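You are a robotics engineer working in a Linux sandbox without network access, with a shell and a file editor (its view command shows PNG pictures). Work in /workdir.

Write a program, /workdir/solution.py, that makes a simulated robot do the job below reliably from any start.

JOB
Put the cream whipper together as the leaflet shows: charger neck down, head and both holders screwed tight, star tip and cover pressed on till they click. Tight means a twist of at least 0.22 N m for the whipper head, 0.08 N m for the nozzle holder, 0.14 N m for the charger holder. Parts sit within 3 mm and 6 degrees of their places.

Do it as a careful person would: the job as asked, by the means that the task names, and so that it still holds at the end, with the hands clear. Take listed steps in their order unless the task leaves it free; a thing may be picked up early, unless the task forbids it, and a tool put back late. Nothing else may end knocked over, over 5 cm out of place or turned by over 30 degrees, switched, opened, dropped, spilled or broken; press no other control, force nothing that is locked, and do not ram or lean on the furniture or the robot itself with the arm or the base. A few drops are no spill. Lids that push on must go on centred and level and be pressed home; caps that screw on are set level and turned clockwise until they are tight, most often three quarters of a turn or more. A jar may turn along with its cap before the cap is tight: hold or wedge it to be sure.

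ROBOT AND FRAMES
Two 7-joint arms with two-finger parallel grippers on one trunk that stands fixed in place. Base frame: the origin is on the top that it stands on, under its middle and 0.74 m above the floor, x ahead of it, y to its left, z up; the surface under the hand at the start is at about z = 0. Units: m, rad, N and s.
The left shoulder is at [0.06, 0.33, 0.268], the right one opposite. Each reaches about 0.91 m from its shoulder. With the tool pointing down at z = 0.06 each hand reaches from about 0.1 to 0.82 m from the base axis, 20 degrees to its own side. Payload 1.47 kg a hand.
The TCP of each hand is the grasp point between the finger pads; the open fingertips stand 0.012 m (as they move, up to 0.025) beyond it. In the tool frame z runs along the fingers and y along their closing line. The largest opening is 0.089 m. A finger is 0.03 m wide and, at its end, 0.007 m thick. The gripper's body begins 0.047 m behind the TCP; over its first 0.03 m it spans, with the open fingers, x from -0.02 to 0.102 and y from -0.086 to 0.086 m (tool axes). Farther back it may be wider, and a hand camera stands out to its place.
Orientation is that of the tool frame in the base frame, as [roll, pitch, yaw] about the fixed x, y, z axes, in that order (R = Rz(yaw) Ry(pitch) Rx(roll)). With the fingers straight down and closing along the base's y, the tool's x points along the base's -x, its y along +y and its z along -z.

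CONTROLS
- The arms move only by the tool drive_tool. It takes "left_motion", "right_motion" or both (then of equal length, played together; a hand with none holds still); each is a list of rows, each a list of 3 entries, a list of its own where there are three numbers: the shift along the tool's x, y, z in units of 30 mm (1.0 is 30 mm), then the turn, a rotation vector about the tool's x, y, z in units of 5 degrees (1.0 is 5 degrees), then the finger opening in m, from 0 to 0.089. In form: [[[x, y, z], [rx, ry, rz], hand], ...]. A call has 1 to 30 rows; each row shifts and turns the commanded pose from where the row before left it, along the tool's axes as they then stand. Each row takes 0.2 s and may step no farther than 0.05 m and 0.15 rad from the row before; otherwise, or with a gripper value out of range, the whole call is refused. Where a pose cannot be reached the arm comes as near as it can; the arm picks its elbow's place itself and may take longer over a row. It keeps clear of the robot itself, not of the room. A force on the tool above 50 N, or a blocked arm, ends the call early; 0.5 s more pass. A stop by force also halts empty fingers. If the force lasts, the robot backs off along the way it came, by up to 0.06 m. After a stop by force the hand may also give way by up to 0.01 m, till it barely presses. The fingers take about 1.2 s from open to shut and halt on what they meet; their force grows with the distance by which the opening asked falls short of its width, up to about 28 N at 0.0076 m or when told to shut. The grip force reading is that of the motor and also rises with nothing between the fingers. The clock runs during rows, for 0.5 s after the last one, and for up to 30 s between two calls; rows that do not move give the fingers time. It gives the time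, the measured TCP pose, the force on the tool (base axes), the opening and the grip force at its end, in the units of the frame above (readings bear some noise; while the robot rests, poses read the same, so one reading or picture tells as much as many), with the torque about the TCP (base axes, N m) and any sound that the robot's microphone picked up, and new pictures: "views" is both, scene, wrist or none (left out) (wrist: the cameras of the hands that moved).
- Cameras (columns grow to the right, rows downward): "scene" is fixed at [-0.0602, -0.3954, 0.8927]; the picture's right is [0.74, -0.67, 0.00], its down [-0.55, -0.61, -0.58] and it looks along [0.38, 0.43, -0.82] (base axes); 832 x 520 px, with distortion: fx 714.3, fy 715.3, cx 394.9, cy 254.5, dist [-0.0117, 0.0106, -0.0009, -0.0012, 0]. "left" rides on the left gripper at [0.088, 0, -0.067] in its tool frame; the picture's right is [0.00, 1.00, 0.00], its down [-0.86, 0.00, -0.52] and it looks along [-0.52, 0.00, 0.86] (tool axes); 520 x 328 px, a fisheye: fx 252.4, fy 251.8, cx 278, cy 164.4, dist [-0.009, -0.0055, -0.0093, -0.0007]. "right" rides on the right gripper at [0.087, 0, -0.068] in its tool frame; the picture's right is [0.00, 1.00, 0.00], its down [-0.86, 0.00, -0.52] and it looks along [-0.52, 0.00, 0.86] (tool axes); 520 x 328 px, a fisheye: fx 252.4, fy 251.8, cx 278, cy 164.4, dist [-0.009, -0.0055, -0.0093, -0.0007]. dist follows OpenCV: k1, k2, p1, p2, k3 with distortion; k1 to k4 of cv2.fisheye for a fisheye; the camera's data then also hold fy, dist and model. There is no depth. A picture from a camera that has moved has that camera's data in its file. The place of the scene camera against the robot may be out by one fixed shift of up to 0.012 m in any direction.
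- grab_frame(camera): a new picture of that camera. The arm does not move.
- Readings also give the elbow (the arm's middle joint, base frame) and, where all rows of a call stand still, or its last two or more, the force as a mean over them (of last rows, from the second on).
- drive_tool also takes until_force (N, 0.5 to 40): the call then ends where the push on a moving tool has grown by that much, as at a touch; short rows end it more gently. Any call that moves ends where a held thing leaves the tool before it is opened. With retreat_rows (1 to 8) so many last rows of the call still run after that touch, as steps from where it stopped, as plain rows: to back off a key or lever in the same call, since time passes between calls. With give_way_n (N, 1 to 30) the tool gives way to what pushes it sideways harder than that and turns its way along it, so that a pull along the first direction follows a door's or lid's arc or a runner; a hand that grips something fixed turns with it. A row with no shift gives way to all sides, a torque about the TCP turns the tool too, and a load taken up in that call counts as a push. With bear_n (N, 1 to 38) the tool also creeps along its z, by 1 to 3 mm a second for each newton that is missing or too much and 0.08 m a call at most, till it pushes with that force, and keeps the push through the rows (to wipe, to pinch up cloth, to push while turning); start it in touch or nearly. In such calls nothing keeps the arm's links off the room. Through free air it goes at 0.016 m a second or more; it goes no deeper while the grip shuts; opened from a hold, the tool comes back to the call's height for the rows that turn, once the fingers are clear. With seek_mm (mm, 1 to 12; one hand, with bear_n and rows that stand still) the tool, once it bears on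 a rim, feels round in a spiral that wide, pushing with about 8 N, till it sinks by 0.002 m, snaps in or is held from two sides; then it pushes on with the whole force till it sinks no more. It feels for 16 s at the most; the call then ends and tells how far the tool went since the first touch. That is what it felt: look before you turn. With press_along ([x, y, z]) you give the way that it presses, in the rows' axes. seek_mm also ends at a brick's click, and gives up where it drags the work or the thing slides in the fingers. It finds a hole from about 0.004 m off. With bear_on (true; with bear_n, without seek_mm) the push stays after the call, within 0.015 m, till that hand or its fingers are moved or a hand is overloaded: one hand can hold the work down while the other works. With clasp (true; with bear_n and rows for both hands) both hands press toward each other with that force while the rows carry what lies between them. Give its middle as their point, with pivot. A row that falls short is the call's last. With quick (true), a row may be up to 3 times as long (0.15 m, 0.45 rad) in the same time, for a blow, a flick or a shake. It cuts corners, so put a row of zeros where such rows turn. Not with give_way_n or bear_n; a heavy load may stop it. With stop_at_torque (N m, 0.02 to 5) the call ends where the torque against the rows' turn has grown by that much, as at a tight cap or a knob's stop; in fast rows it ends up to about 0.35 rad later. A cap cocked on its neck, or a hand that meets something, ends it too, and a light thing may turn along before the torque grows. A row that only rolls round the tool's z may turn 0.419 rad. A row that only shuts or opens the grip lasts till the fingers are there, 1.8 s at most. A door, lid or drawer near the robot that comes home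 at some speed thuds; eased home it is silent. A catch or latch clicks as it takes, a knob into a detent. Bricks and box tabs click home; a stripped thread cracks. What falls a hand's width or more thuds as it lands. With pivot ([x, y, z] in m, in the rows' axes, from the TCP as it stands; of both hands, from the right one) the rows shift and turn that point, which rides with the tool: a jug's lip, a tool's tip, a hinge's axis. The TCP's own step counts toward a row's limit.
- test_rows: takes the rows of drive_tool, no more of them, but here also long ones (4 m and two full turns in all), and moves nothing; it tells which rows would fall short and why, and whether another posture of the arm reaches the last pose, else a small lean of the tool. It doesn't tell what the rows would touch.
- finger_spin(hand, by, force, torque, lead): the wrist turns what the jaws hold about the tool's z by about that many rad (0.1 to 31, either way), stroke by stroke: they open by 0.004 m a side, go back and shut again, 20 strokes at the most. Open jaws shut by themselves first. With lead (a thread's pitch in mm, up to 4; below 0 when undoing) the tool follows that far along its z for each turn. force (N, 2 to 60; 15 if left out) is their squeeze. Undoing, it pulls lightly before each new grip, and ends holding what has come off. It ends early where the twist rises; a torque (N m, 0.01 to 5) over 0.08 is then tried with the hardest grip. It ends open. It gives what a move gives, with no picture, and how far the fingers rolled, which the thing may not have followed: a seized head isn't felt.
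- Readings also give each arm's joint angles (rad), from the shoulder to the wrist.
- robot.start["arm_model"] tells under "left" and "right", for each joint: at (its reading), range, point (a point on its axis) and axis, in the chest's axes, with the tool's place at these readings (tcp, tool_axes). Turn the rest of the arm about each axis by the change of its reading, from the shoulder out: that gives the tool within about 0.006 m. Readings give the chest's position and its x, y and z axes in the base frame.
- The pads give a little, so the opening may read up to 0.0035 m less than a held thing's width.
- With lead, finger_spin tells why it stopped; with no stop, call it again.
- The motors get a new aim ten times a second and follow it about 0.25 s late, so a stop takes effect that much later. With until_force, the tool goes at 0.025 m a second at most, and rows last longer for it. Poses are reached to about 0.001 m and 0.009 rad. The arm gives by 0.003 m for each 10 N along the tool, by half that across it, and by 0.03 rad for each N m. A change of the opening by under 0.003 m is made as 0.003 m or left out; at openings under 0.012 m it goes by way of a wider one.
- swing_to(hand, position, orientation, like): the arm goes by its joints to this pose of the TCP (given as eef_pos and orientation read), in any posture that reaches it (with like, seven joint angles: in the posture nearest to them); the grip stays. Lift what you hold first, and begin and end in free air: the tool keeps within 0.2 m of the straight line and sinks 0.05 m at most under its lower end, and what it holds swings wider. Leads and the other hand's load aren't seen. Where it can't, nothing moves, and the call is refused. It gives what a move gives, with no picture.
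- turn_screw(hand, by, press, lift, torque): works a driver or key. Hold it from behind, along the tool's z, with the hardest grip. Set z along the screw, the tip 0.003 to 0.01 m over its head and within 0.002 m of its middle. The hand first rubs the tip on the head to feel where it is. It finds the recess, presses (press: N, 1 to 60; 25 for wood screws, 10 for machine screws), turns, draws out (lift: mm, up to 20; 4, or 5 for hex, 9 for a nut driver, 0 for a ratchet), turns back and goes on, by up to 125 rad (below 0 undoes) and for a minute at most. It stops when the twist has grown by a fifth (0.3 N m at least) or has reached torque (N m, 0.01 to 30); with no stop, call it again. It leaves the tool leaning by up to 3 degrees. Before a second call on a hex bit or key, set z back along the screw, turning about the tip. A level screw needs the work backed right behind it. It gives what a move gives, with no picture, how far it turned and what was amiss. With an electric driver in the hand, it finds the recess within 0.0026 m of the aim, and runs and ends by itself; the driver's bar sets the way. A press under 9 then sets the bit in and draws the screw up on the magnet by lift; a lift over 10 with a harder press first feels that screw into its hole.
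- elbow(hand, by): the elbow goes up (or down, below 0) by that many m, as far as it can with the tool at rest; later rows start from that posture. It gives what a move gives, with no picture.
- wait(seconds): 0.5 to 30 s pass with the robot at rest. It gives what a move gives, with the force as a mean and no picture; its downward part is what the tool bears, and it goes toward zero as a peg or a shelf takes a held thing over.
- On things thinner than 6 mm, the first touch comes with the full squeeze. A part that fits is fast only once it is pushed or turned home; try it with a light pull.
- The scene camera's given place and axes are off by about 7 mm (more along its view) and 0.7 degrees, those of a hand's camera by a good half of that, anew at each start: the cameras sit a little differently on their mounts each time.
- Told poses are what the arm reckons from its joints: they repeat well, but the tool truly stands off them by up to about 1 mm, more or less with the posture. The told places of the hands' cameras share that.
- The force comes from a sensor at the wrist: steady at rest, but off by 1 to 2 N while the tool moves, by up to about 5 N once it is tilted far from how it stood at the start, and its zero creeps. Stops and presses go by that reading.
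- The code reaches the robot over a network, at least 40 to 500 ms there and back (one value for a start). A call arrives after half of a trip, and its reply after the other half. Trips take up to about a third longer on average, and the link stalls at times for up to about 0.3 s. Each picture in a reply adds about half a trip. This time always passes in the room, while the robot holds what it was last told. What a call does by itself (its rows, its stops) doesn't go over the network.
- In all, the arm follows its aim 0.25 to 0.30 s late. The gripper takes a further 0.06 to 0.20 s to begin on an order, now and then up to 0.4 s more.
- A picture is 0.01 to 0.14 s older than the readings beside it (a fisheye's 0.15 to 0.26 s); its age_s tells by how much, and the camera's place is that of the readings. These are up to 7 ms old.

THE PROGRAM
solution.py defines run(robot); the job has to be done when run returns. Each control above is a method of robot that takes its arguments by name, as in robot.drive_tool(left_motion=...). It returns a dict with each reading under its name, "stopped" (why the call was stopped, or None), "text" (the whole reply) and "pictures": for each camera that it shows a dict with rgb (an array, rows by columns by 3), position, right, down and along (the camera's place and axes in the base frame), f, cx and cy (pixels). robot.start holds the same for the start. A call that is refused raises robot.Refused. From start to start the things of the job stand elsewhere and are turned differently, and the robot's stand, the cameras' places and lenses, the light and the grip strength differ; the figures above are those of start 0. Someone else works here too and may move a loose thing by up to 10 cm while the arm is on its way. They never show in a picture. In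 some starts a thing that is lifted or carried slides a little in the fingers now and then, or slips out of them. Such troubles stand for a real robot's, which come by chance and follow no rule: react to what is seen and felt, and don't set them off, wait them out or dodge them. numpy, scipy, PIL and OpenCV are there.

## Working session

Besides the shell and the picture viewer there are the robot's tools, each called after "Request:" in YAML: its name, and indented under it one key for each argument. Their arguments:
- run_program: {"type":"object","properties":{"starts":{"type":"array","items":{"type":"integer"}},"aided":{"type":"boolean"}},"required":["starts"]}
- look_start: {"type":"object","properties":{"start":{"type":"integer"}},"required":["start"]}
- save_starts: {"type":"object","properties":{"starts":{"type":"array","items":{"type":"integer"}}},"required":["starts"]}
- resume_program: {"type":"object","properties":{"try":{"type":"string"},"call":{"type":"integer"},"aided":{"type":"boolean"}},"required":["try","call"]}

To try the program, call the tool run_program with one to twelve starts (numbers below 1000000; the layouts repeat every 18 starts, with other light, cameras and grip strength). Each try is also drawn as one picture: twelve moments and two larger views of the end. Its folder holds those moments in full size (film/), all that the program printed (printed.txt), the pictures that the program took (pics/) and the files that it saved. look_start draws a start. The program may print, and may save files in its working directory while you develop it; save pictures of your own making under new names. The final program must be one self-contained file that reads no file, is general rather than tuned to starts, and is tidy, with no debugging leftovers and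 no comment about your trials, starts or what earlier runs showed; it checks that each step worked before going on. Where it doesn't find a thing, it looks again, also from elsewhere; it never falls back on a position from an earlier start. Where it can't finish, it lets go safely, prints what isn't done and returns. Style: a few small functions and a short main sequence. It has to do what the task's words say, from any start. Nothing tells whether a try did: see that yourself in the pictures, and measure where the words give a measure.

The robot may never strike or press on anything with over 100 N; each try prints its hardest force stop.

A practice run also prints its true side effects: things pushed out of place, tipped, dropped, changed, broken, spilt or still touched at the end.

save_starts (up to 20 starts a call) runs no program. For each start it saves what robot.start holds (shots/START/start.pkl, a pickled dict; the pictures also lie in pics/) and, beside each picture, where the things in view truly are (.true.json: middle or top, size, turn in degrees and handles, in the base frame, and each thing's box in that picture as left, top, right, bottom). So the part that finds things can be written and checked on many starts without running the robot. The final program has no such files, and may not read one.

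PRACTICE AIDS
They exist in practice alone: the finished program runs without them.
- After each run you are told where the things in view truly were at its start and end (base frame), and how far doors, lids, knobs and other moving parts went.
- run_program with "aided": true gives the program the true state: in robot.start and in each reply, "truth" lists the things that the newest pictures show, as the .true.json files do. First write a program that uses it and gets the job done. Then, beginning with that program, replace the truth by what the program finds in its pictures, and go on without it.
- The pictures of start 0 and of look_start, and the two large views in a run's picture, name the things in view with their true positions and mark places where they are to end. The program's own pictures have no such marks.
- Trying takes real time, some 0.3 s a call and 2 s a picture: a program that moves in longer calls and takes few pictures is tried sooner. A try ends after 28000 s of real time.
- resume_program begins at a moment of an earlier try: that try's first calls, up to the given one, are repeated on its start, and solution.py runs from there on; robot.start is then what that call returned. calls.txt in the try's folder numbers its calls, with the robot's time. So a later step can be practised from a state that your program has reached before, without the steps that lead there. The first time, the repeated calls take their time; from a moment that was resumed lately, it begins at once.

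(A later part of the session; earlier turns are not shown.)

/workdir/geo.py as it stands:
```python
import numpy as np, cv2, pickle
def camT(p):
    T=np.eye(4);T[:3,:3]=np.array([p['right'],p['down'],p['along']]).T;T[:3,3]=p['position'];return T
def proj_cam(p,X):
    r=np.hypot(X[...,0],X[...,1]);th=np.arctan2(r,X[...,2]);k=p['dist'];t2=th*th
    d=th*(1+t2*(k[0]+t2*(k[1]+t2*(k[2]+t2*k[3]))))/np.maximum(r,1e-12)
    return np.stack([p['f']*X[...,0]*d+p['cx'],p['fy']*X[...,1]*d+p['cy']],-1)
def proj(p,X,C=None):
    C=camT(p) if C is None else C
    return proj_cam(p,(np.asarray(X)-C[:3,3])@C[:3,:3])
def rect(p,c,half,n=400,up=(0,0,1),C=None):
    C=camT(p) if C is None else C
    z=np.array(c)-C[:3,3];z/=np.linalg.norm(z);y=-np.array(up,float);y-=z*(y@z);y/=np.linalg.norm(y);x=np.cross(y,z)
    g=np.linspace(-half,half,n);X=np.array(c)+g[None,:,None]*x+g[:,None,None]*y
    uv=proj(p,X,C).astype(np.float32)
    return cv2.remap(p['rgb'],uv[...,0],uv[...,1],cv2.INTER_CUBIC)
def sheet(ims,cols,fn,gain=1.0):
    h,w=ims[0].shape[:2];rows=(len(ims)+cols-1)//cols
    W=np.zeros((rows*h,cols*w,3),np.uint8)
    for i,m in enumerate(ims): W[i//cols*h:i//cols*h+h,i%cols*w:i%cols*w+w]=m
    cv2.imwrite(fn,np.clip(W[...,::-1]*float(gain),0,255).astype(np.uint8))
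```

View /workdir/v/a.jpg

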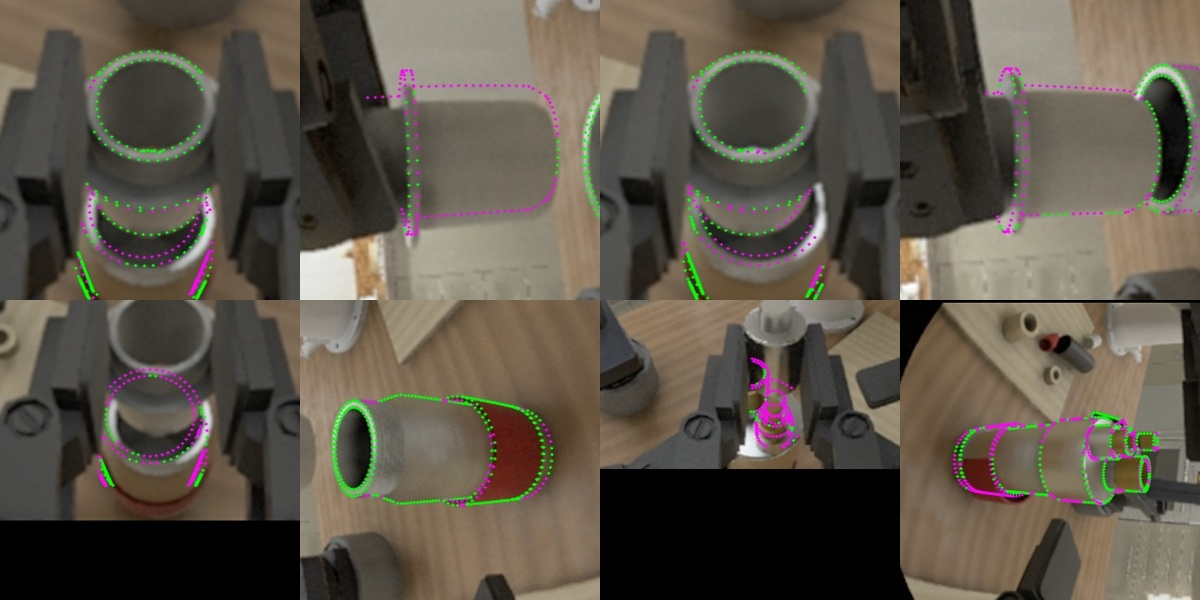

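```bash
cd /workdir; ls; wc -l src/*.py; cat devrun.py; cat build.sh; cat solution.py
```

```text
D.pkl
D2.pkl
__pycache__
build.sh
cal0.py
cam0.pkl
col.pkl
col.py
data.py
dev.py
devrun.py
ex1.py
ex2.py
exp.py
fake.py
found.pkl
furn.pkl
geo.py
gt.pkl
gt.py
gt0.pkl
kin.py
lg.sh
lib0.py
o1.txt
o2.txt
pics
plan_test.py
prof.json
prof.py
rec.py
runs
shots
solution.py
src
src_ctx4
src_ctx5
src_ctx6
start0
sub.py
survey_exp.py
t1.py
t10.py
t11.py
t12.py
t13.py
t14.py
t15.py
t16.py
t17.py
t18.py
t19.py
t2.py
t20.py
t21.py
t22.py
t3.py
t4.py
t5.py
t6.py
t7.py
t8.py
t9.py
v
whip.py
xcell.py
  216 src/a_geometry.py
   74 src/b_shapes.py
  189 src/c_vision.py
  193 src/cc_search.py
  235 src/d_arms.py
  155 src/e_tracking.py
  235 src/f_handling.py
  330 src/g_steps.py
 1627 total
# development wrapper around whip.py: log, overlays, checkpoints
import os
for k in('OMP_NUM_THREADS','OPENBLAS_NUM_THREADS','MKL_NUM_THREADS'): os.environ[k]='1'
import sys,time,pickle,traceback,warnings
sys.path.insert(0,'/workdir')
import numpy as np,cv2
cv2.setNumThreads(1)
import whip as W
from whip import *
from dev import overlay,TN
import geo
np.set_printoptions(precision=1,suppress=True,linewidth=200)
NT={v.name:k for k,v in TN.items()}
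S=dict(n=0,cell=None,pic=0,truth={},verbose=False,t=0)
def P(*a): print(*a,flush=True)
def caller(skip=('call','drive','line','grip','swing','go','rise','park','descend')):
    return next((f.name for f in traceback.extract_stack()[::-1] if 'whip.py' in f.filename and f.name not in skip and f.name[0]!='<'),'?')
class Rec:
    def __init__(s,robot): s.r=robot;s.start=robot.start;s.Refused=robot.Refused;s.full=open('calls_full.txt','w',buffering=1)
    def __getattr__(s,name):
        f=getattr(s.r,name)
        def call(**k):
            S['n']+=1
            try: r=f(**k)
            except s.Refused as e: P(f"  #{S['n']} {name} REFUSED {e}");raise
            S['t']=r.get('time',S['t'])
            for t in (r.get('truth') or []): S['truth'][t['name']]=t
            if name=='grab_frame': return r
            h=k.get('hand') or ('left' if 'left_motion' in k else 'right')
            opt={a:(np.round(b,2).tolist() if np.ndim(b) else b) for a,b in k.items() if 'motion' not in a and a not in('hand','like','position','orientation')}
            known=('time','left_','right_','chest','joint','left joints allow','right joints allow','truth','head pan')
            extra=' / '.join(l for l in r['text'].split('\n') if l.strip() and not l.startswith(known))
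            line=f"  #{S['n']} {r['time']:.0f}s w{time.time()-S['w0']:.0f} {caller()} {name[:5]} {h[0]} {opt or ''} p{np.array(r[h+'_eef_pos'])*1e3} F{np.round(r[h+'_ft_force'],1)} Mz{r[h+'_ft_torque'][2]:.3f} o{r[h+'_opening']*1e3:.1f} g{r[h+'_gripper_force']:.0f} j7 {r[h+'_joint angles'][6]:.2f} {extra[:300]}"
            s.full.write(line+'\n')
            if extra and not('torque' in extra and caller()=='stroke') and not(caller()=='lower' and 'force on the tool' in extra): P(line)
            return r
        return call
def err(part):
    t=S['truth'].get(NT.get('bottle' if part.name=='whipper' else part.name))
    if not t: return ''
    c=place(part.pose,(PARTS['bottle'] if part.name=='whipper' else part).middle[None])[0]
    return f" err{(c-t['centre'])*1e3} tilt{np.degrees(np.arccos(part.axis[2].clip(-1,1))):.0f}/{t['tilt']}"
def sheet(tag,views,things,half=0.05,others=()):
    S['pic']+=1
    try:
        c=things[0].centre;ims=[overlay(v,things,c,half,300,others) for v in views[:4]]
        geo.sheet(ims,len(ims),f"o{S['n']:04d}_{tag.replace(' ','_')}.jpg")
    except Exception as e: P('sheet failed',e)
def wrap(name,after=None,before=None,owner=W):
    o=getattr(owner,name)
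    def f(*a,**k):
        if before: before(*a,**k)
        t=time.process_time();r=o(*a,**k)
        if after: after(r,time.process_time()-t,*a,**k)
        return r
    setattr(owner,name,f)
def a_note(r,dt,cell,name,score,part,least=SEEN):
    if part is None: return P(f'   note {name} none')
    if caller(('note',))=='review' and name!=S.get('reviewing') and score>least and 'err' in err(part) and norm(place(part.pose,part.middle[None])[0]-S['truth'][NT[name]]['centre'])<0.003: return
    P(f"   note {name} {score:.2f}{'' if score>least else ' REJ'} at{part.centre*1e3}{err(part)}")
wrap('note',a_note)
def a_review(r,dt,cell,views,name):
    P(f"  #{S['n']} review {name} cpu{dt:.0f}")
    if name in cell.parts: sheet('rev_'+name,views,[cell.parts[name]],max(0.04,cell.parts[name].size*1.2),cell.things)
wrap('review',a_review,lambda cell,views,name:S.update(reviewing=name))
wrap('survey',lambda r,dt,*a,**k:P(f"  #{S['n']} survey cpu{dt:.0f}"))
ofit=W.fit
def fit_(views,loose,*a,**k):
    who=sys._getframe(1).f_code.co_name
    if who not in('sight','find_in_hand','inspect'): return ofit(views,loose,*a,**k)
    b=[t.pose for t in loose];r=ofit(views,loose,*a,**k);th=list(loose)
    if who=='inspect' and len(th)==1: return r
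    txt=' | '.join(f"{t.name} {m:.2f} d{(t.pose[:3,3]-p[:3,3])*1e3}{err(t)}" for t,m,p in zip(th,r,b))
    if len(th)==2: rel=inv(th[1].pose)@th[0].pose;txt+=f" rel{rel[:3,3]*1e3} tilt{np.degrees(np.arccos(th[0].axis[2].clip(-1,1))):.1f}"
    P(f"  #{S['n']} {who} {txt}")
    sheet(who+'_'+th[0].name,views,th,max(0.04,th[0].size*1.2),S['cell'].furniture)
    return r
W.fit=fit_
def b_find(arm,views):
    S['before']=arm.carried[0].pose
    try: pickle.dump(dict(views=[(v.lens,v.camera,v.hand.pose,round(arm.cell.arms[k if arm.side=='left' else 1-k].reading('opening')*1e3)) for k,v in enumerate(views)],pose=arm.pose,load=(arm.load.name,arm.load.pose),seats=arm.cell.seats,whipper=arm.cell.whipper.pose,truth=S['truth']),open(f"lu{S['n']:04d}.pkl",'wb'))
    except Exception as e: P('dump failed',e)
def a_find(r,dt,arm,views):
    d=inv(S['before'])@r.pose;a=np.degrees(np.arccos(d[2,2].clip(-1,1)))
    if a>2 or norm(d[:3,3])>0.003: P(f"   in hand moved {d[:3,3]*1e3} {a:.0f}deg")
wrap('find_in_hand',a_find,b_find)
def a_plan(r,dt,cell,part,holds,goals):
    if not r: return P(f'   plan {part.name} none cpu{dt:.0f}')
    h=inv(part.pose)@r[1]@frame(fingertip(r[2]*MM)*Z)
    P(f'   plan {part.name} {r[0].side} lean{np.degrees(np.arccos(-h[2,2].clip(-1,1))):.0f} z{h[2,3]*1e3:.0f} w{r[2]:.0f}+{r[3]-r[2]:.0f} cpu{dt:.0f}')
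wrap('plan_grasp',a_plan)
wrap('pick',lambda r,dt,part,*a:P(f"  #{S['n']} picked {part.name} o{r.reading('opening')*1e3:.1f}"))
wrap('lower',lambda r,dt,arm,step:P(f"  #{S['n']} lower {r} z{(arm.carried[0].pose[2,3]-arm.cell.whipper.pose[2,3])*1e3:.1f} F{arm.reading('ft_force')}"))
wrap('push',lambda r,dt,arm,most,e:P(f"  #{S['n']} push<{most} clicked {arm.cell.clicked} z{arm.pose[2,3]*1e3:.1f}"))
wrap('stroke',lambda r,dt,arm,*a:P(f"  #{S['n']} stroke {r} z{arm.pose[2,3]*1e3:.1f} o{arm.reading('opening')*1e3:.1f} roll {arm.roll(arm.posture):.2f} Mz{arm.reading('ft_torque')[2]-a[1]:.3f}"))
for n in('put_down','unpeg','shift_aside','take_stock','press_home','screw_tight'): wrap(n,None,lambda *a,n=n:P(f"  #{S['n']} > {n}"))
wrap('route',lambda r,dt,a,g,e:(dt>4 or not len(r)) and P(f'   route{e} {a.side} cpu{dt:.0f} n{len(r)} {caller(("route","go"))}'),owner=W.Arm)
def tinit(e,*a):
    P(f"  #{S['n']} TROUBLE {a[0][:150]} <"+'>'.join(f'{f.name}' for f in traceback.extract_stack()[:-1] if 'whip.py' in f.filename)[-80:]+'>');Exception.__init__(e,*a)
W.Trouble.__init__=tinit
def checkpoint(cell,name):
    rb=cell.robot;cell.robot=None;st=cell.state;cell.state={k:v for k,v in st.items() if k!='pictures'}
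    pickle.dump((cell,S['n'],S['truth']),open(f"ck_{name.replace(' ','_')}.pkl",'wb'));cell.robot=rb;cell.state=st
def b_fit(cell,step):
    checkpoint(cell,step.name);P(f"=== {step.name} #{S['n']} t{S['t']:.0f} wall{time.time()-S['w0']:.0f}")
    if step.name==S.get('until'): raise SystemExit
wrap('fit_part',None,b_fit)
def run(robot,resume=None,until=None):
    sys.stdout=open('log.txt','w',buffering=1);sys.stderr=sys.stdout;S['w0']=time.time();S['until']=until;rb=Rec(robot);init=W.Cell.__init__
    def cinit(c,r):
        if resume:
            old,S['n'],S['truth']=pickle.load(open(resume,'rb'));c.__dict__.update(old.__dict__);c.robot=r;c.state=robot.start
            for a in c.arms: a.cell=c;a.__dict__.setdefault('barred',[])
        else: init(c,r)
        S['cell']=c
    W.Cell.__init__=cinit
    if resume:
        W.get_bearings=lambda c:None;name=resume.split('ck_')[1][:-4].replace('_',' ');W.STEPS[:]=W.STEPS[[s.name for s in W.STEPS].index(name):]
    try: W.run(rb)
    except SystemExit: pass
    except Exception: traceback.print_exc(file=sys.stdout)
    P(f"END #{S['n']} t{S['t']:.0f} wall{time.time()-S['w0']:.0f} cpu{time.process_time():.0f}")
def restore(robot,ck,n=0):
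    sys.stdout=open('log.txt','w',buffering=1);sys.stderr=sys.stdout;S['w0']=time.time()
    c,S['n'],S['truth']=pickle.load(open(ck,'rb'));c.robot=Rec(robot);c.state=robot.start;S['cell']=c;S['n']=n or S['n']
    for a in c.arms: a.opening=a.reading('opening')
    return c
def tr(name):
    t=S['truth'][NT.get(name,name)];return np.array(t['centre']),t['tilt'],t['size']
#!/bin/bash
cat /workdir/src/*.py > /workdir/whip.py
import sys; sys.path.insert(0,'/workdir')
import devrun
def run(robot): devrun.run(robot)
```

```bash
cd /workdir; cat src/a_geometry.py src/b_shapes.py src/c_vision.py
```

```text
import collections
import contextlib
import copy
import functools
import itertools

import cv2
import numpy as np
from scipy import ndimage
from scipy.sparse import csgraph
from scipy.spatial.transform import Rotation

MM = 0.001
X, Y, Z = np.eye(3)
inv, norm, rad = np.linalg.inv, np.linalg.norm, np.radians
RNG = np.random.default_rng(0)


class Trouble(Exception):
    """A step did not go as planned."""


# ---------------------------------------------------------------- geometry

def turn(vector):
    return Rotation.from_rotvec(vector).as_matrix()


def frame(origin=(0, 0, 0), axes=np.eye(3)):
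    pose = np.tile(np.eye(4), np.broadcast_shapes(np.shape(origin)[:-1], np.shape(axes)[:-2]) + (1, 1))
    pose[..., :3, :3], pose[..., :3, 3] = axes, origin
    return pose


def unit(vector):
    return vector / np.maximum(norm(vector, axis=-1, keepdims=True), 1e-12)


def axes_from(z, x):
    """Axes with the given z, and with x as near to the given x as can be."""
    z = unit(np.asarray(z, float))
    y = unit(np.cross(z, x))
    return np.array([np.cross(y, z), y, z]).T


def angles_of(pose):
    """Roll, pitch and yaw."""
    yaw = np.arctan2(pose[1, 0], pose[0, 0])
    rest = turn(-yaw * Z) @ pose[:3, :3]
    return [np.arctan2(-rest[1, 2], rest[1, 1]), np.arctan2(-rest[2, 0], rest[0, 0]), yaw]


def heading(angle):
    return np.stack([np.cos(angle), np.sin(angle), 0 * angle], -1)


def place(pose, points):
    return (pose[..., :3, :3] @ points.swapaxes(-1, -2) + pose[..., :3, 3:]).swapaxes(-1, -2)


def shifted(pose, by):
    return frame(pose[..., :3, 3] + by, pose[..., :3, :3])


def twisted(pose, twist, about=None):
    """The pose shifted by twist[:3] and turned by twist[3:] about a point."""
    about = pose[:3, 3] if about is None else about
    return frame(about + twist[:3], turn(twist[3:])) @ frame(-about) @ pose


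def grid(*ranges):
    return np.stack(np.meshgrid(*ranges, indexing="ij"), -1)


def spread(a, b, step):
    """Evenly spaced points between a and b."""
    count = max(1, round(norm(b - a) / step))
    return a + (b - a) * (np.arange(count)[:, None] + 0.5) / count


class Lathe:
    """A turned solid. Its outline is (radius, height) in mm, counterclockwise."""
    CELL, MARGIN = 0.2 * MM, 4 * MM

    def __init__(self, *outline):
        self.outline = np.array(outline, float) * MM
        self.sides = [(a, b) for a, b in zip(self.outline, np.roll(self.outline, -1, 0)) if a[0] + b[0] > 0]
        self.radius, self.height = self.outline.max(0)
        self.low = np.array([0, self.outline[:, 1].min() - self.MARGIN])
        cells = grid(*[np.arange(a, b + self.MARGIN, self.CELL) for a, b in zip(self.low, self.outline.max(0))])
        gap, inside = np.inf, False
        for a, b in self.sides:
            along = np.clip((cells - a) @ (b - a) / ((b - a) @ (b - a)), 0, 1)[..., None]
            gap = np.minimum(gap, norm(cells - a - along * (b - a), axis=-1))
            if a[1] != b[1]:
                wall = np.interp(cells[..., 1], *np.array(sorted([a[::-1].tolist(), b[::-1].tolist()])).T)
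                inside ^= ((a[1] > cells[..., 1]) != (b[1] > cells[..., 1])) & (cells[..., 0] < wall)
        self.field = np.where(inside, -gap, gap)
        self.surface = np.vstack([self.ring(r, z, 4 * MM) for a, b in self.sides for r, z in spread(a, b, 4 * MM)])

    @staticmethod
    def ring(radius, height, step):
        count = int(np.clip(2 * np.pi * radius / step, 8, 48))
        return heading(np.arange(count) * 2 * np.pi / count) * radius + height * Z

    def gap(self, points):
        cell = (np.stack([np.hypot(points[..., 0], points[..., 1]), points[..., 2]], -1) - self.low) / self.CELL
        near = np.clip(cell, 0, np.array(self.field.shape) - 1)
        index = (near + 0.5).astype(int)
        return self.field[index[..., 0], index[..., 1]] + norm(cell - near, axis=-1) * self.CELL

    def contour(self, eye, step=2 * MM):
        """Points and tangents of the rims and the outline as seen from eye."""
        normals = [unit(np.array([b[1] - a[1], a[0] - b[0]])) for a, b in self.sides]
        reach, bearing = np.hypot(*eye[:2]), np.arctan2(eye[1], eye[0])
        points, tangents = [], []
        for k, ((a, b), normal) in enumerate(zip(self.sides, normals)):
            level = normal @ (a - [0, eye[2]])
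            if abs(level) < abs(normal[0]) * reach and normal @ [1, 0] > 0:
                for out in heading(bearing + np.array([1, -1]) * np.arccos(level / (normal[0] * reach))):
                    line = spread(a, b, step) @ [out, Z]
                    points.append(line)
                    tangents.append(np.tile(unit((b - a) @ [out, Z]), (len(line), 1)))
            before = normals[k - 1]
            if a[0] > 0 and before[0] * normal[1] > before[1] * normal[0]:
                rim = self.ring(*a, step)
                sight = np.c_[rim[:, :2] @ eye[:2] / a[0] - a[0], np.full(len(rim), eye[2] - a[1])]
                faces = (sight @ before > 0).astype(int) + (sight @ normal > 0)
                rim = rim[(faces == 1) | (faces == 2) & (before @ normal < 0.5)]
                points.append(rim)
                tangents.append(unit(np.cross(Z, rim)))
        return np.vstack(points), np.vstack(tangents)


class Box:
    """A block between two corners, in mm."""

    def __init__(self, low, high):
        self.low, self.high = np.array(low) * MM, np.array(high) * MM

    @property
    def surface(self):
        step = max(self.high - self.low) / 9
        cells = grid(*[np.linspace(a, b, 2 + int((b - a) / step)) for a, b in zip(self.low, self.high)]).reshape(-1, 3)
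        return cells[self.gap(cells) > -1e-6]

    def gap(self, points):
        out = np.maximum(self.low - points, points - self.high)
        return norm(np.maximum(out, 0), axis=-1) + np.minimum(out.max(-1), 0)

    def contour(self, eye, step=8 * MM):
        """Points and tangents of those edges of the top face that stand against the background."""
        corners = np.array([self.low, self.high])[[[0, 0, 1], [1, 0, 1], [1, 1, 1], [0, 1, 1]], range(3)]
        points, tangents = [np.zeros((0, 3))], [np.zeros((0, 3))]
        for a, b in zip(corners, np.roll(corners, -1, 0)):
            if np.cross(b - a, Z) @ (eye - a) < 0 < eye[2] - a[2]:
                points.append(spread(a, b, step))
                tangents.append(np.tile(unit(b - a), (len(points[-1]), 1)))
        return np.vstack(points), np.vstack(tangents)


class Balls:
    """A chain of spheres."""

    def __init__(self, centres, radius):
        self.centres, self.radius = centres, radius
        self.surface = np.vstack([centres + radius * side for side in (X, Y, Z, -X, -Y, -Z)])

    def gap(self, points):
        return norm(points[..., None, :] - self.centres, axis=-1).min(-1) - self.radius


class Thing:
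    """Solids, each with its own frame, that move as one."""

    def __init__(self, name, solids, pose=np.eye(4)):
        self.name, self.solids, self.pose = name, solids, pose
        self.surface = np.vstack([place(at, solid.surface) for solid, at in solids])
        self.corners = [place(at, grid(*zip(solid.surface.min(0) - 2 * MM, solid.surface.max(0) + 2 * MM)).reshape(-1, 3))
                        for solid, at in solids]
        self.middle = (self.surface.min(0) + self.surface.max(0)) / 2
        self.size = norm(self.surface - self.middle, axis=1).max() + 3 * MM

    def at(self, pose):
        other = copy.copy(self)
        other.pose = pose
        return other

    @property
    def centre(self):
        return self.pose[:3, :3] @ self.middle + self.pose[:3, 3]

    @property
    def axis(self):
        return self.pose[:3, 2]

    def gap(self, points, within=0.03):
        """How far the points lie from the thing; far ones count as `within`."""
        flat = points.reshape(-1, 3).T
        gaps = np.full(flat.shape[1], float(within))
        for (solid, at), corners in zip(self.solids, self.corners):
            box, near = place(self.pose, corners), np.ones(len(gaps), bool)
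            for values, low, high in zip(flat, box.min(0) - within, box.max(0) + within):
                near &= (low < values) & (values < high)
            if near.any():
                gaps[near] = np.minimum(gaps[near], solid.gap(place(inv(self.pose @ at), flat.T[near])))
        return gaps.reshape(points.shape[:-1])

    def contour(self, eye):
        points, tangents = [], []
        for solid, at in self.solids:
            pose = self.pose @ at
            p, t = solid.contour((eye - pose[:3, 3]) @ pose[:3, :3])
            points.append(place(pose, p))
            tangents.append(t @ pose[:3, :3].T)
        return np.vstack(points), np.vstack(tangents)


# ---------------------------------------------------------------- the things of the job, in mm

HERE = np.eye(4)


def mm(x=0, y=0, z=0, axes=np.eye(3)):
    return frame(np.array([x, y, z]) * MM, axes)


def rod(a, b, radius):
    a, b = np.array(a, float), np.array(b, float)
    length = norm(b - a)
    return Lathe((0, 0), (radius, 0), (radius, length), (0, length)), mm(*a, axes_from(b - a, X))


def pipe(inner, outer, low, high):
    return Lathe((inner, low), (outer, low), (outer, high), (inner, high))


def turned(name, *outline):
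    return Thing(name, [(Lathe(*outline), HERE)])


NOZZLE_PORT, CHARGER_PORT = -17.6, 14.3
BOTTLE = turned("bottle", (0, 0), (29.3, 0), (29.3, 10), (26, 10), (26, 93.5), (21.2, 106), (21.2, 118), (18.2, 118),
                (18.2, 4), (0, 4))
SLEEVE = turned("sleeve", (27.3, 0), (29.5, 0), (29.5, 45), (27.3, 45))
TUBE = turned("measuring tube", (12.3, 0), (15, 0), (17, 4), (17, 35.4), (21.2, 35.4), (21.2, 37.4), (14.6, 37.4),
              (14.6, 49.4), (12.3, 49.4))
GASKET = turned("gasket", (16.3, 0), (21.4, 0), (21.4, 5), (16.3, 5))
HEAD = Thing("head", [(Lathe((23, 0), (28.7, 0), (28.7, 32.3), (0, 32.3), (0, 29), (23, 29)), HERE),
                      (Lathe((6.1, 32), (10.2, 32), (10.2, 47.4), (8, 47.4), (8, 55.4), (6.1, 55.4)), mm(NOZZLE_PORT)),
                      (pipe(10.1, 11.9, 32, 57.4), mm(CHARGER_PORT)),
                      rod((0, 21, 36.4), (0, 34.7, 35.3), 3), rod((0, 34.7, 35.3), (0, 46.3, 8.1), 3)])
PISTON = turned("piston", (0, 0), (4.5, 0), (4.5, 7.4), (4.2, 7.4), (4.2, 9.2), (4.5, 9.2), (4.5, 26.4), (4.2, 26.4), (4.2, 28.2),
                (4.8, 28.2), (4.8, 38), (0, 38))
NOZZLE_HOLDER = turned("nozzle holder", (9.5, 0), (11.2, 0), (11.2, 30), (5.6, 30), (5.6, 38), (0, 38), (0, 26), (9.5, 26))
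CHARGER = turned("charger", (0, 0), (3.6, 0), (3.6, 8), (8.8, 17.7), (8.8, 58.8), (7.7, 61.6), (4.1, 64.6), (0, 65))
CHARGER_HOLDER = turned("charger holder", (13.4, 0), (14.9, 0), (14.9, 66.2), (11.4, 70), (0, 70), (0, 66), (13.4, 64))
TIP = turned("star tip", (7, 0), (9.6, 0), (9.6, 12), (7.4, 12), (7, 23.7), (3.8, 36), (2.8, 36), (5.5, 23.7), (5.5, 12), (7, 12))
COVER = turned("cover", (9.2, 0), (10.2, 0), (10.2, 29), (0, 29), (0, 27.5), (9.2, 27.5))
SQUAT = ("sleeve", "measuring tube", "gasket", "head")
PARTS = {part.name: part for part in (BOTTLE, SLEEVE, TUBE, GASKET, HEAD, PISTON, NOZZLE_HOLDER, CHARGER, CHARGER_HOLDER, TIP, COVER)}

BOARD = (Box((-135, -100, 0), (135, 100, 9)), HERE)
LEFT_BOARD = Thing("left board", [BOARD, (Lathe((0, 9), (18.3, 9), (18.3, 19), (15, 19), (15, 23.5), (0, 23.5)), mm(55, 50))])
RIGHT_BOARD = Thing("right board", [BOARD, (pipe(10.3, 15.8, 9, 37.5), mm(0, 55)), (pipe(6.8, 11.2, 9, 24.5), mm(-78, 55))])
LEAFLET = Thing("leaflet", [(Box((0, -210, -4), (300, 210, 0)), mm(0, 0, 5.5, turn(-rad(60) * Y)))])
WALL = Thing("wall and shelf", [(Box((205, -900, 0), (400, 900, 900)), HERE), (Box((60, 0, 550), (220, 700, 900)), HERE),
                                (Box((-80, 0, 660), (220, 700, 900)), HERE)])
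TABLE = Thing("table", [(Box((-900, -900, -100), (900, 900, 0)), HERE)])
UNSEEN = Thing("what may stand there", [(Box((100, -700, 0), (700, 700, 150)), HERE), (Box((530, -700, 0), (700, 700, 280)), HERE)])
TRUNK = Thing("trunk", [(Box((-100, -50, 0), (56, 50, 115)), HERE), (Box((-25, -25, 0), (25, 25, 900)), HERE),
                        *[(Balls(spread(0 * Z, 0.3 * Z, 0.02), 0.065), mm(60, side * 330, -10)) for side in (1, -1)]])


def fingertip(opening):
    """How far the fingertips stand beyond the TCP, in m."""
    return np.sqrt(0.055 ** 2 - (opening / 2 - 0.009) ** 2) - 0.030


@functools.cache
def gripper(opening):
    half, tip = opening / 2, fingertip(opening * MM) / MM
    finger = [(Box((-15, half, tip - 40), (15, half + 7, tip)), HERE),
              (Box((-12, half + 7, tip - 40), (12, half + 13, tip - 10)), HERE),
              (Box((-8, -9, 0), (8, 6, 47)), mm(0, half + 9, tip - 41, axes_from([0, 1, -1.05], X))),
              (Box((-13, -7, 0), (13, 7, 55)), mm(0, half + 8, tip - 41, axes_from([0, 12 - half, -tip - 30], X)))]
    body = [Box((-28, -53, -100), (28, 53, -45)), Box((-36, -50, -150), (36, 50, -100)),
            Box((-58, -18, -120), (-28, 18, -78)), Box((70, -14, -100), (108, 14, -68)), Box((36, -6, -125), (70, 6, -85))]
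    mirror = frame(axes=turn(np.pi * Z))
    return Thing("hand", finger + [(box, mirror @ at) for box, at in finger] + [(box, HERE) for box in body])


# ---------------------------------------------------------------- pictures

def told_pose(picture):
    axes = np.array([picture[key] for key in ("right", "down", "along")]).T
    return frame(picture["position"], Rotation.from_matrix(axes).as_matrix())


class Camera:
    """A hand camera: its place on the tool as told, and by how much that turns out to be off."""

    def __init__(self, picture, tool):
        self.told, self.error, self.tint = inv(tool) @ told_pose(picture), HERE, np.zeros(3)

    @property
    def mount(self):
        return self.told @ self.error


class View:
    """One picture of a hand camera."""

    def __init__(self, picture, camera, hand, other_hand):
        self.lens, self.camera, self.hand, self.other_hand = picture, camera, hand, other_hand
        self.told, self.offset = told_pose(picture), np.zeros(3)
        rgb = cv2.GaussianBlur(picture["rgb"].astype(np.float32), (0, 0), 0.7)
        tone = rgb @ np.float32([[0.5, 1.4, 0.6], [0.5, -1.4, 0.6], [0.3, 0, -1.2]])
        level = cv2.GaussianBlur(rgb.mean(2), (0, 0), 5)[..., None] + 20
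        self.slopes = [cv2.Sobel(tone, -1, 1 - k, k, scale=1 / 8) / level for k in (0, 1)]
        self.hues = np.log(rgb + 6) @ np.float32([[1, 0, 1 / 3], [-1, -1, 1 / 3], [0, 1, 1 / 3]])

    @property
    def pose(self):
        return shifted(self.told @ self.camera.error, self.offset)

    @property
    def eye(self):
        return self.pose[:3, 3]

    def pixel(self, points):
        """Where the points show; far outside the picture if they are out of the lens's circle."""
        pose, lens = self.pose, self.lens
        local = (points - pose[:3, 3]) @ pose[:3, :3]
        aside = np.hypot(local[..., 0], local[..., 1])
        angle = np.arctan2(aside, local[..., 2])
        scale = angle * np.polyval([*lens["dist"][::-1], 1], angle ** 2) / np.maximum(aside, 1e-9)
        pixels = local[..., :2] * scale[..., None] * [lens["f"], lens["fy"]] + [lens["cx"], lens["cy"]]
        return np.where(angle[..., None] < 1.03, pixels, -99)

    def clear(self):
        """The pixels that the camera's own hand does not cover."""
        mask = np.zeros(self.hues.shape[:2], np.uint8)
        for box, at in self.hand.solids[:8]:
            pixels = self.pixel(place(self.hand.pose @ at, box.surface))
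            pixels = pixels[pixels[:, 0] > -99]
            if len(pixels) > 2:
                cv2.fillConvexPoly(mask, cv2.convexHull(pixels.round().astype(np.int32)), 1)
        mask[0] = mask[-16:] = mask[:, [0, -1]] = 1
        return cv2.distanceTransform(1 - mask, cv2.DIST_L2, 3)

    @staticmethod
    def sample(image, pixels):
        flat = pixels.reshape(-1, 2).astype(np.float32)
        rows = np.resize(flat, (len(flat) // 1024 + 1, 1024, 2))
        values = cv2.remap(image, rows, None, cv2.INTER_LINEAR).reshape(-1, *image.shape[2:])
        return values[:len(flat)].reshape(pixels.shape[:-1] + image.shape[2:])

    def shows(self, points, margin=3):
        return self.sample(self.clear, self.pixel(points)) > margin

    def likeness(self, colour):
        """For each pixel, from 0 to 1, how well it goes with the colour."""
        mean, leeway = np.float32(colour)
        return np.exp(-0.5 * (((self.hues - np.float32(self.camera.tint) - mean) / leeway) ** 2).sum(2))

    def uncovered(self, things):
        """1 for the pixels that show none of the things, and 0 for the others."""
        mask = np.ones(self.hues.shape[:2], np.float32)
        for solid, at in [(solid, thing.pose @ at) for thing in things for solid, at in thing.solids]:
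            pixels = self.pixel(place(at, solid.surface))
            pixels = pixels[pixels[:, 0] > -99]
            if len(pixels) > 2:
                cv2.fillConvexPoly(mask, cv2.convexHull(pixels.round().astype(np.int32)), 0)
        return mask

    def hidden(self, points, things):
        """Which of the points lie behind one of the things, or behind the other hand."""
        towards, hidden = unit(self.eye - points), np.zeros(len(points), bool)
        for thing in (*things, self.other_hand):
            along = ((thing.centre - points) * towards).sum(1)
            near = (norm(points + along[:, None] * towards - thing.centre, axis=1) < thing.size) & ~hidden
            if near.any():
                steps = np.linspace(0, 1, 40) ** 1.6
                first = np.maximum(along[near] - thing.size, 0.7 * MM)
                last = np.clip(along[near] + thing.size, 0.7 * MM, norm(self.eye - points[near], axis=1) - 0.02)
                path = (first[:, None] + (last - first)[:, None] * steps)[..., None] * towards[near, None]
                hidden[near] = thing.gap(points[near, None] + path, 0).min(1) < -0.15 * MM
        return hidden


class Edges:
    """The edges that a view shows across a thing's expected contour, up to `reach` pixels from it."""

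    def __init__(self, view, thing, others, reach, margin=3):
        self.view, self.thing = view, thing
        points, tangents = thing.contour(view.eye)
        keep = view.shows(points, margin)
        keep[keep] = ~view.hidden(points[keep], [thing, *others])
        self.points, tangents = points[keep], tangents[keep]
        self.pixels = view.pixel(self.points)
        rate = (view.pixel(self.points[:, None] + 1e-5 * np.eye(3)) - self.pixels[:, None]) / 1e-5
        along = unit(np.einsum("nk,nkp->np", tangents, rate))
        self.across = along @ [[0, 1], [-1, 0]]
        self.rate = np.einsum("nkp,np->nk", rate, self.across)
        steps = np.arange(-reach - 1, reach + 1.1, 0.5)
        spots = (self.pixels[:, None, None] + steps[:, None, None] * self.across[:, None, None]
                 + np.array([[-1.2], [0], [1.2]]) * along[:, None, None])
        slope = np.stack([view.sample(image, spots).mean(2) for image in view.slopes], -1)
        strength = norm(np.einsum("nscp,np->nsc", slope, self.across), axis=-1)
        aslant = norm(np.einsum("nscp,np->nsc", slope, along), axis=-1)
        before, here, after = strength[:, :-2], strength[:, 1:-1], strength[:, 2:]
        peak = (here > before) & (here >= after)
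        self.offsets = steps[1:-1] + peak * 0.25 * (after - before) / np.maximum(2 * here - before - after, 1e-9)
        clean = np.maximum(here - 1.5 * aslant[:, 1:-1], 0) ** 2
        self.weights = peak * clean / (clean + 0.035 ** 2)

    def nearest(self, expected, width):
        """For each point, where its edge lies and how far that can be trusted."""
        share = self.weights * np.exp(-0.5 * ((self.offsets - expected[:, None]) / width) ** 2)
        total = share.sum(1)
        return (share * self.offsets).sum(1) / np.maximum(total, 1e-9), total / (total + 0.3)

    def match(self):
        return (self.weights * np.exp(-0.5 * (self.offsets / 0.8) ** 2)).max(1, initial=0)


FREE = np.array([0.01, 0.01, 0.01, 0.3, 0.3, 0.3])
LEVEL = np.array([0.01, 0.01, 0, 0, 0, 0.3])


def fit(views, loose, others=(), reaches=(6, 3, 2), mounts=0, drift=0, axes=np.eye(3)):
    """Move the things in `loose` (thing: how far it may shift and turn in `axes`) till their contours lie on the pictures' edges.

    With `mounts` the cameras may also move on their tools, and with `drift` each picture's place may shift by that much.
    Returns how well each thing matches, from 0 to 1.
    """
    things, cameras = list(loose), list(dict.fromkeys(view.camera for view in views))
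    slack = np.concatenate([*loose.values(), np.tile(mounts * np.array([4 * MM] * 3 + [0.01] * 3), len(cameras)),
                            np.tile([drift] * 3 + [0] * 3, len(views))])
    moved = np.zeros(len(slack))
    for reach in reaches:
        found = [Edges(view, thing, [other for other in (*things, *others) if other is not thing], reach, reach + 1)
                 for thing in things for view in views]
        blocks = []
        for edges in found:
            block = np.zeros((len(edges.points), len(slack) // 6, 6))
            pose, rate = edges.view.pose, edges.rate
            block[:, things.index(edges.thing)] = np.c_[rate @ axes, np.cross(edges.points - edges.thing.centre, rate) @ axes]
            block[:, len(things) + cameras.index(edges.view.camera)] = -np.c_[
                rate @ pose[:3, :3], np.cross(edges.points - pose[:3, 3], rate) @ pose[:3, :3]]
            block[:, len(things) + len(cameras) + views.index(edges.view), :3] = -rate
            blocks.append(block.reshape(-1, len(slack))[:, slack > 0] * slack[slack > 0])
        rates, step = np.vstack(blocks), np.zeros((slack > 0).sum())
        for width in np.geomspace(reach * 0.6, max(0.6, reach * 0.2), 8):
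            seen, trust = map(np.concatenate, zip(*[e.nearest(b @ step, width) for e, b in zip(found, blocks)]))
            weighed = rates.T * trust / (3 * width ** 2)
            step = np.linalg.solve(weighed @ rates + np.eye(len(step)), weighed @ seen - moved[slack > 0])
        change = np.zeros(len(slack))
        change[slack > 0] = step
        moved += change
        twists = iter((change * slack).reshape(-1, 6))
        for thing, twist in zip(things, twists):
            thing.pose = twisted(thing.pose, np.r_[axes @ twist[:3], axes @ twist[3:]], thing.centre)
        for camera, twist in zip(cameras, twists):
            camera.error = camera.error @ frame(twist[:3], turn(twist[3:]))
        for view, twist in zip(views, twists):
            view.offset = view.offset + twist[:3]
    return [match(views, thing, [other for other in (*things, *others) if other is not thing]) for thing in things]


def matches(views, thing, others):
    return np.concatenate([Edges(view, thing, others, 2).match() for view in views])


def match(views, thing, others=()):
    values = matches(views, thing, others)
    return values.sum() / (len(values) + 10)
```

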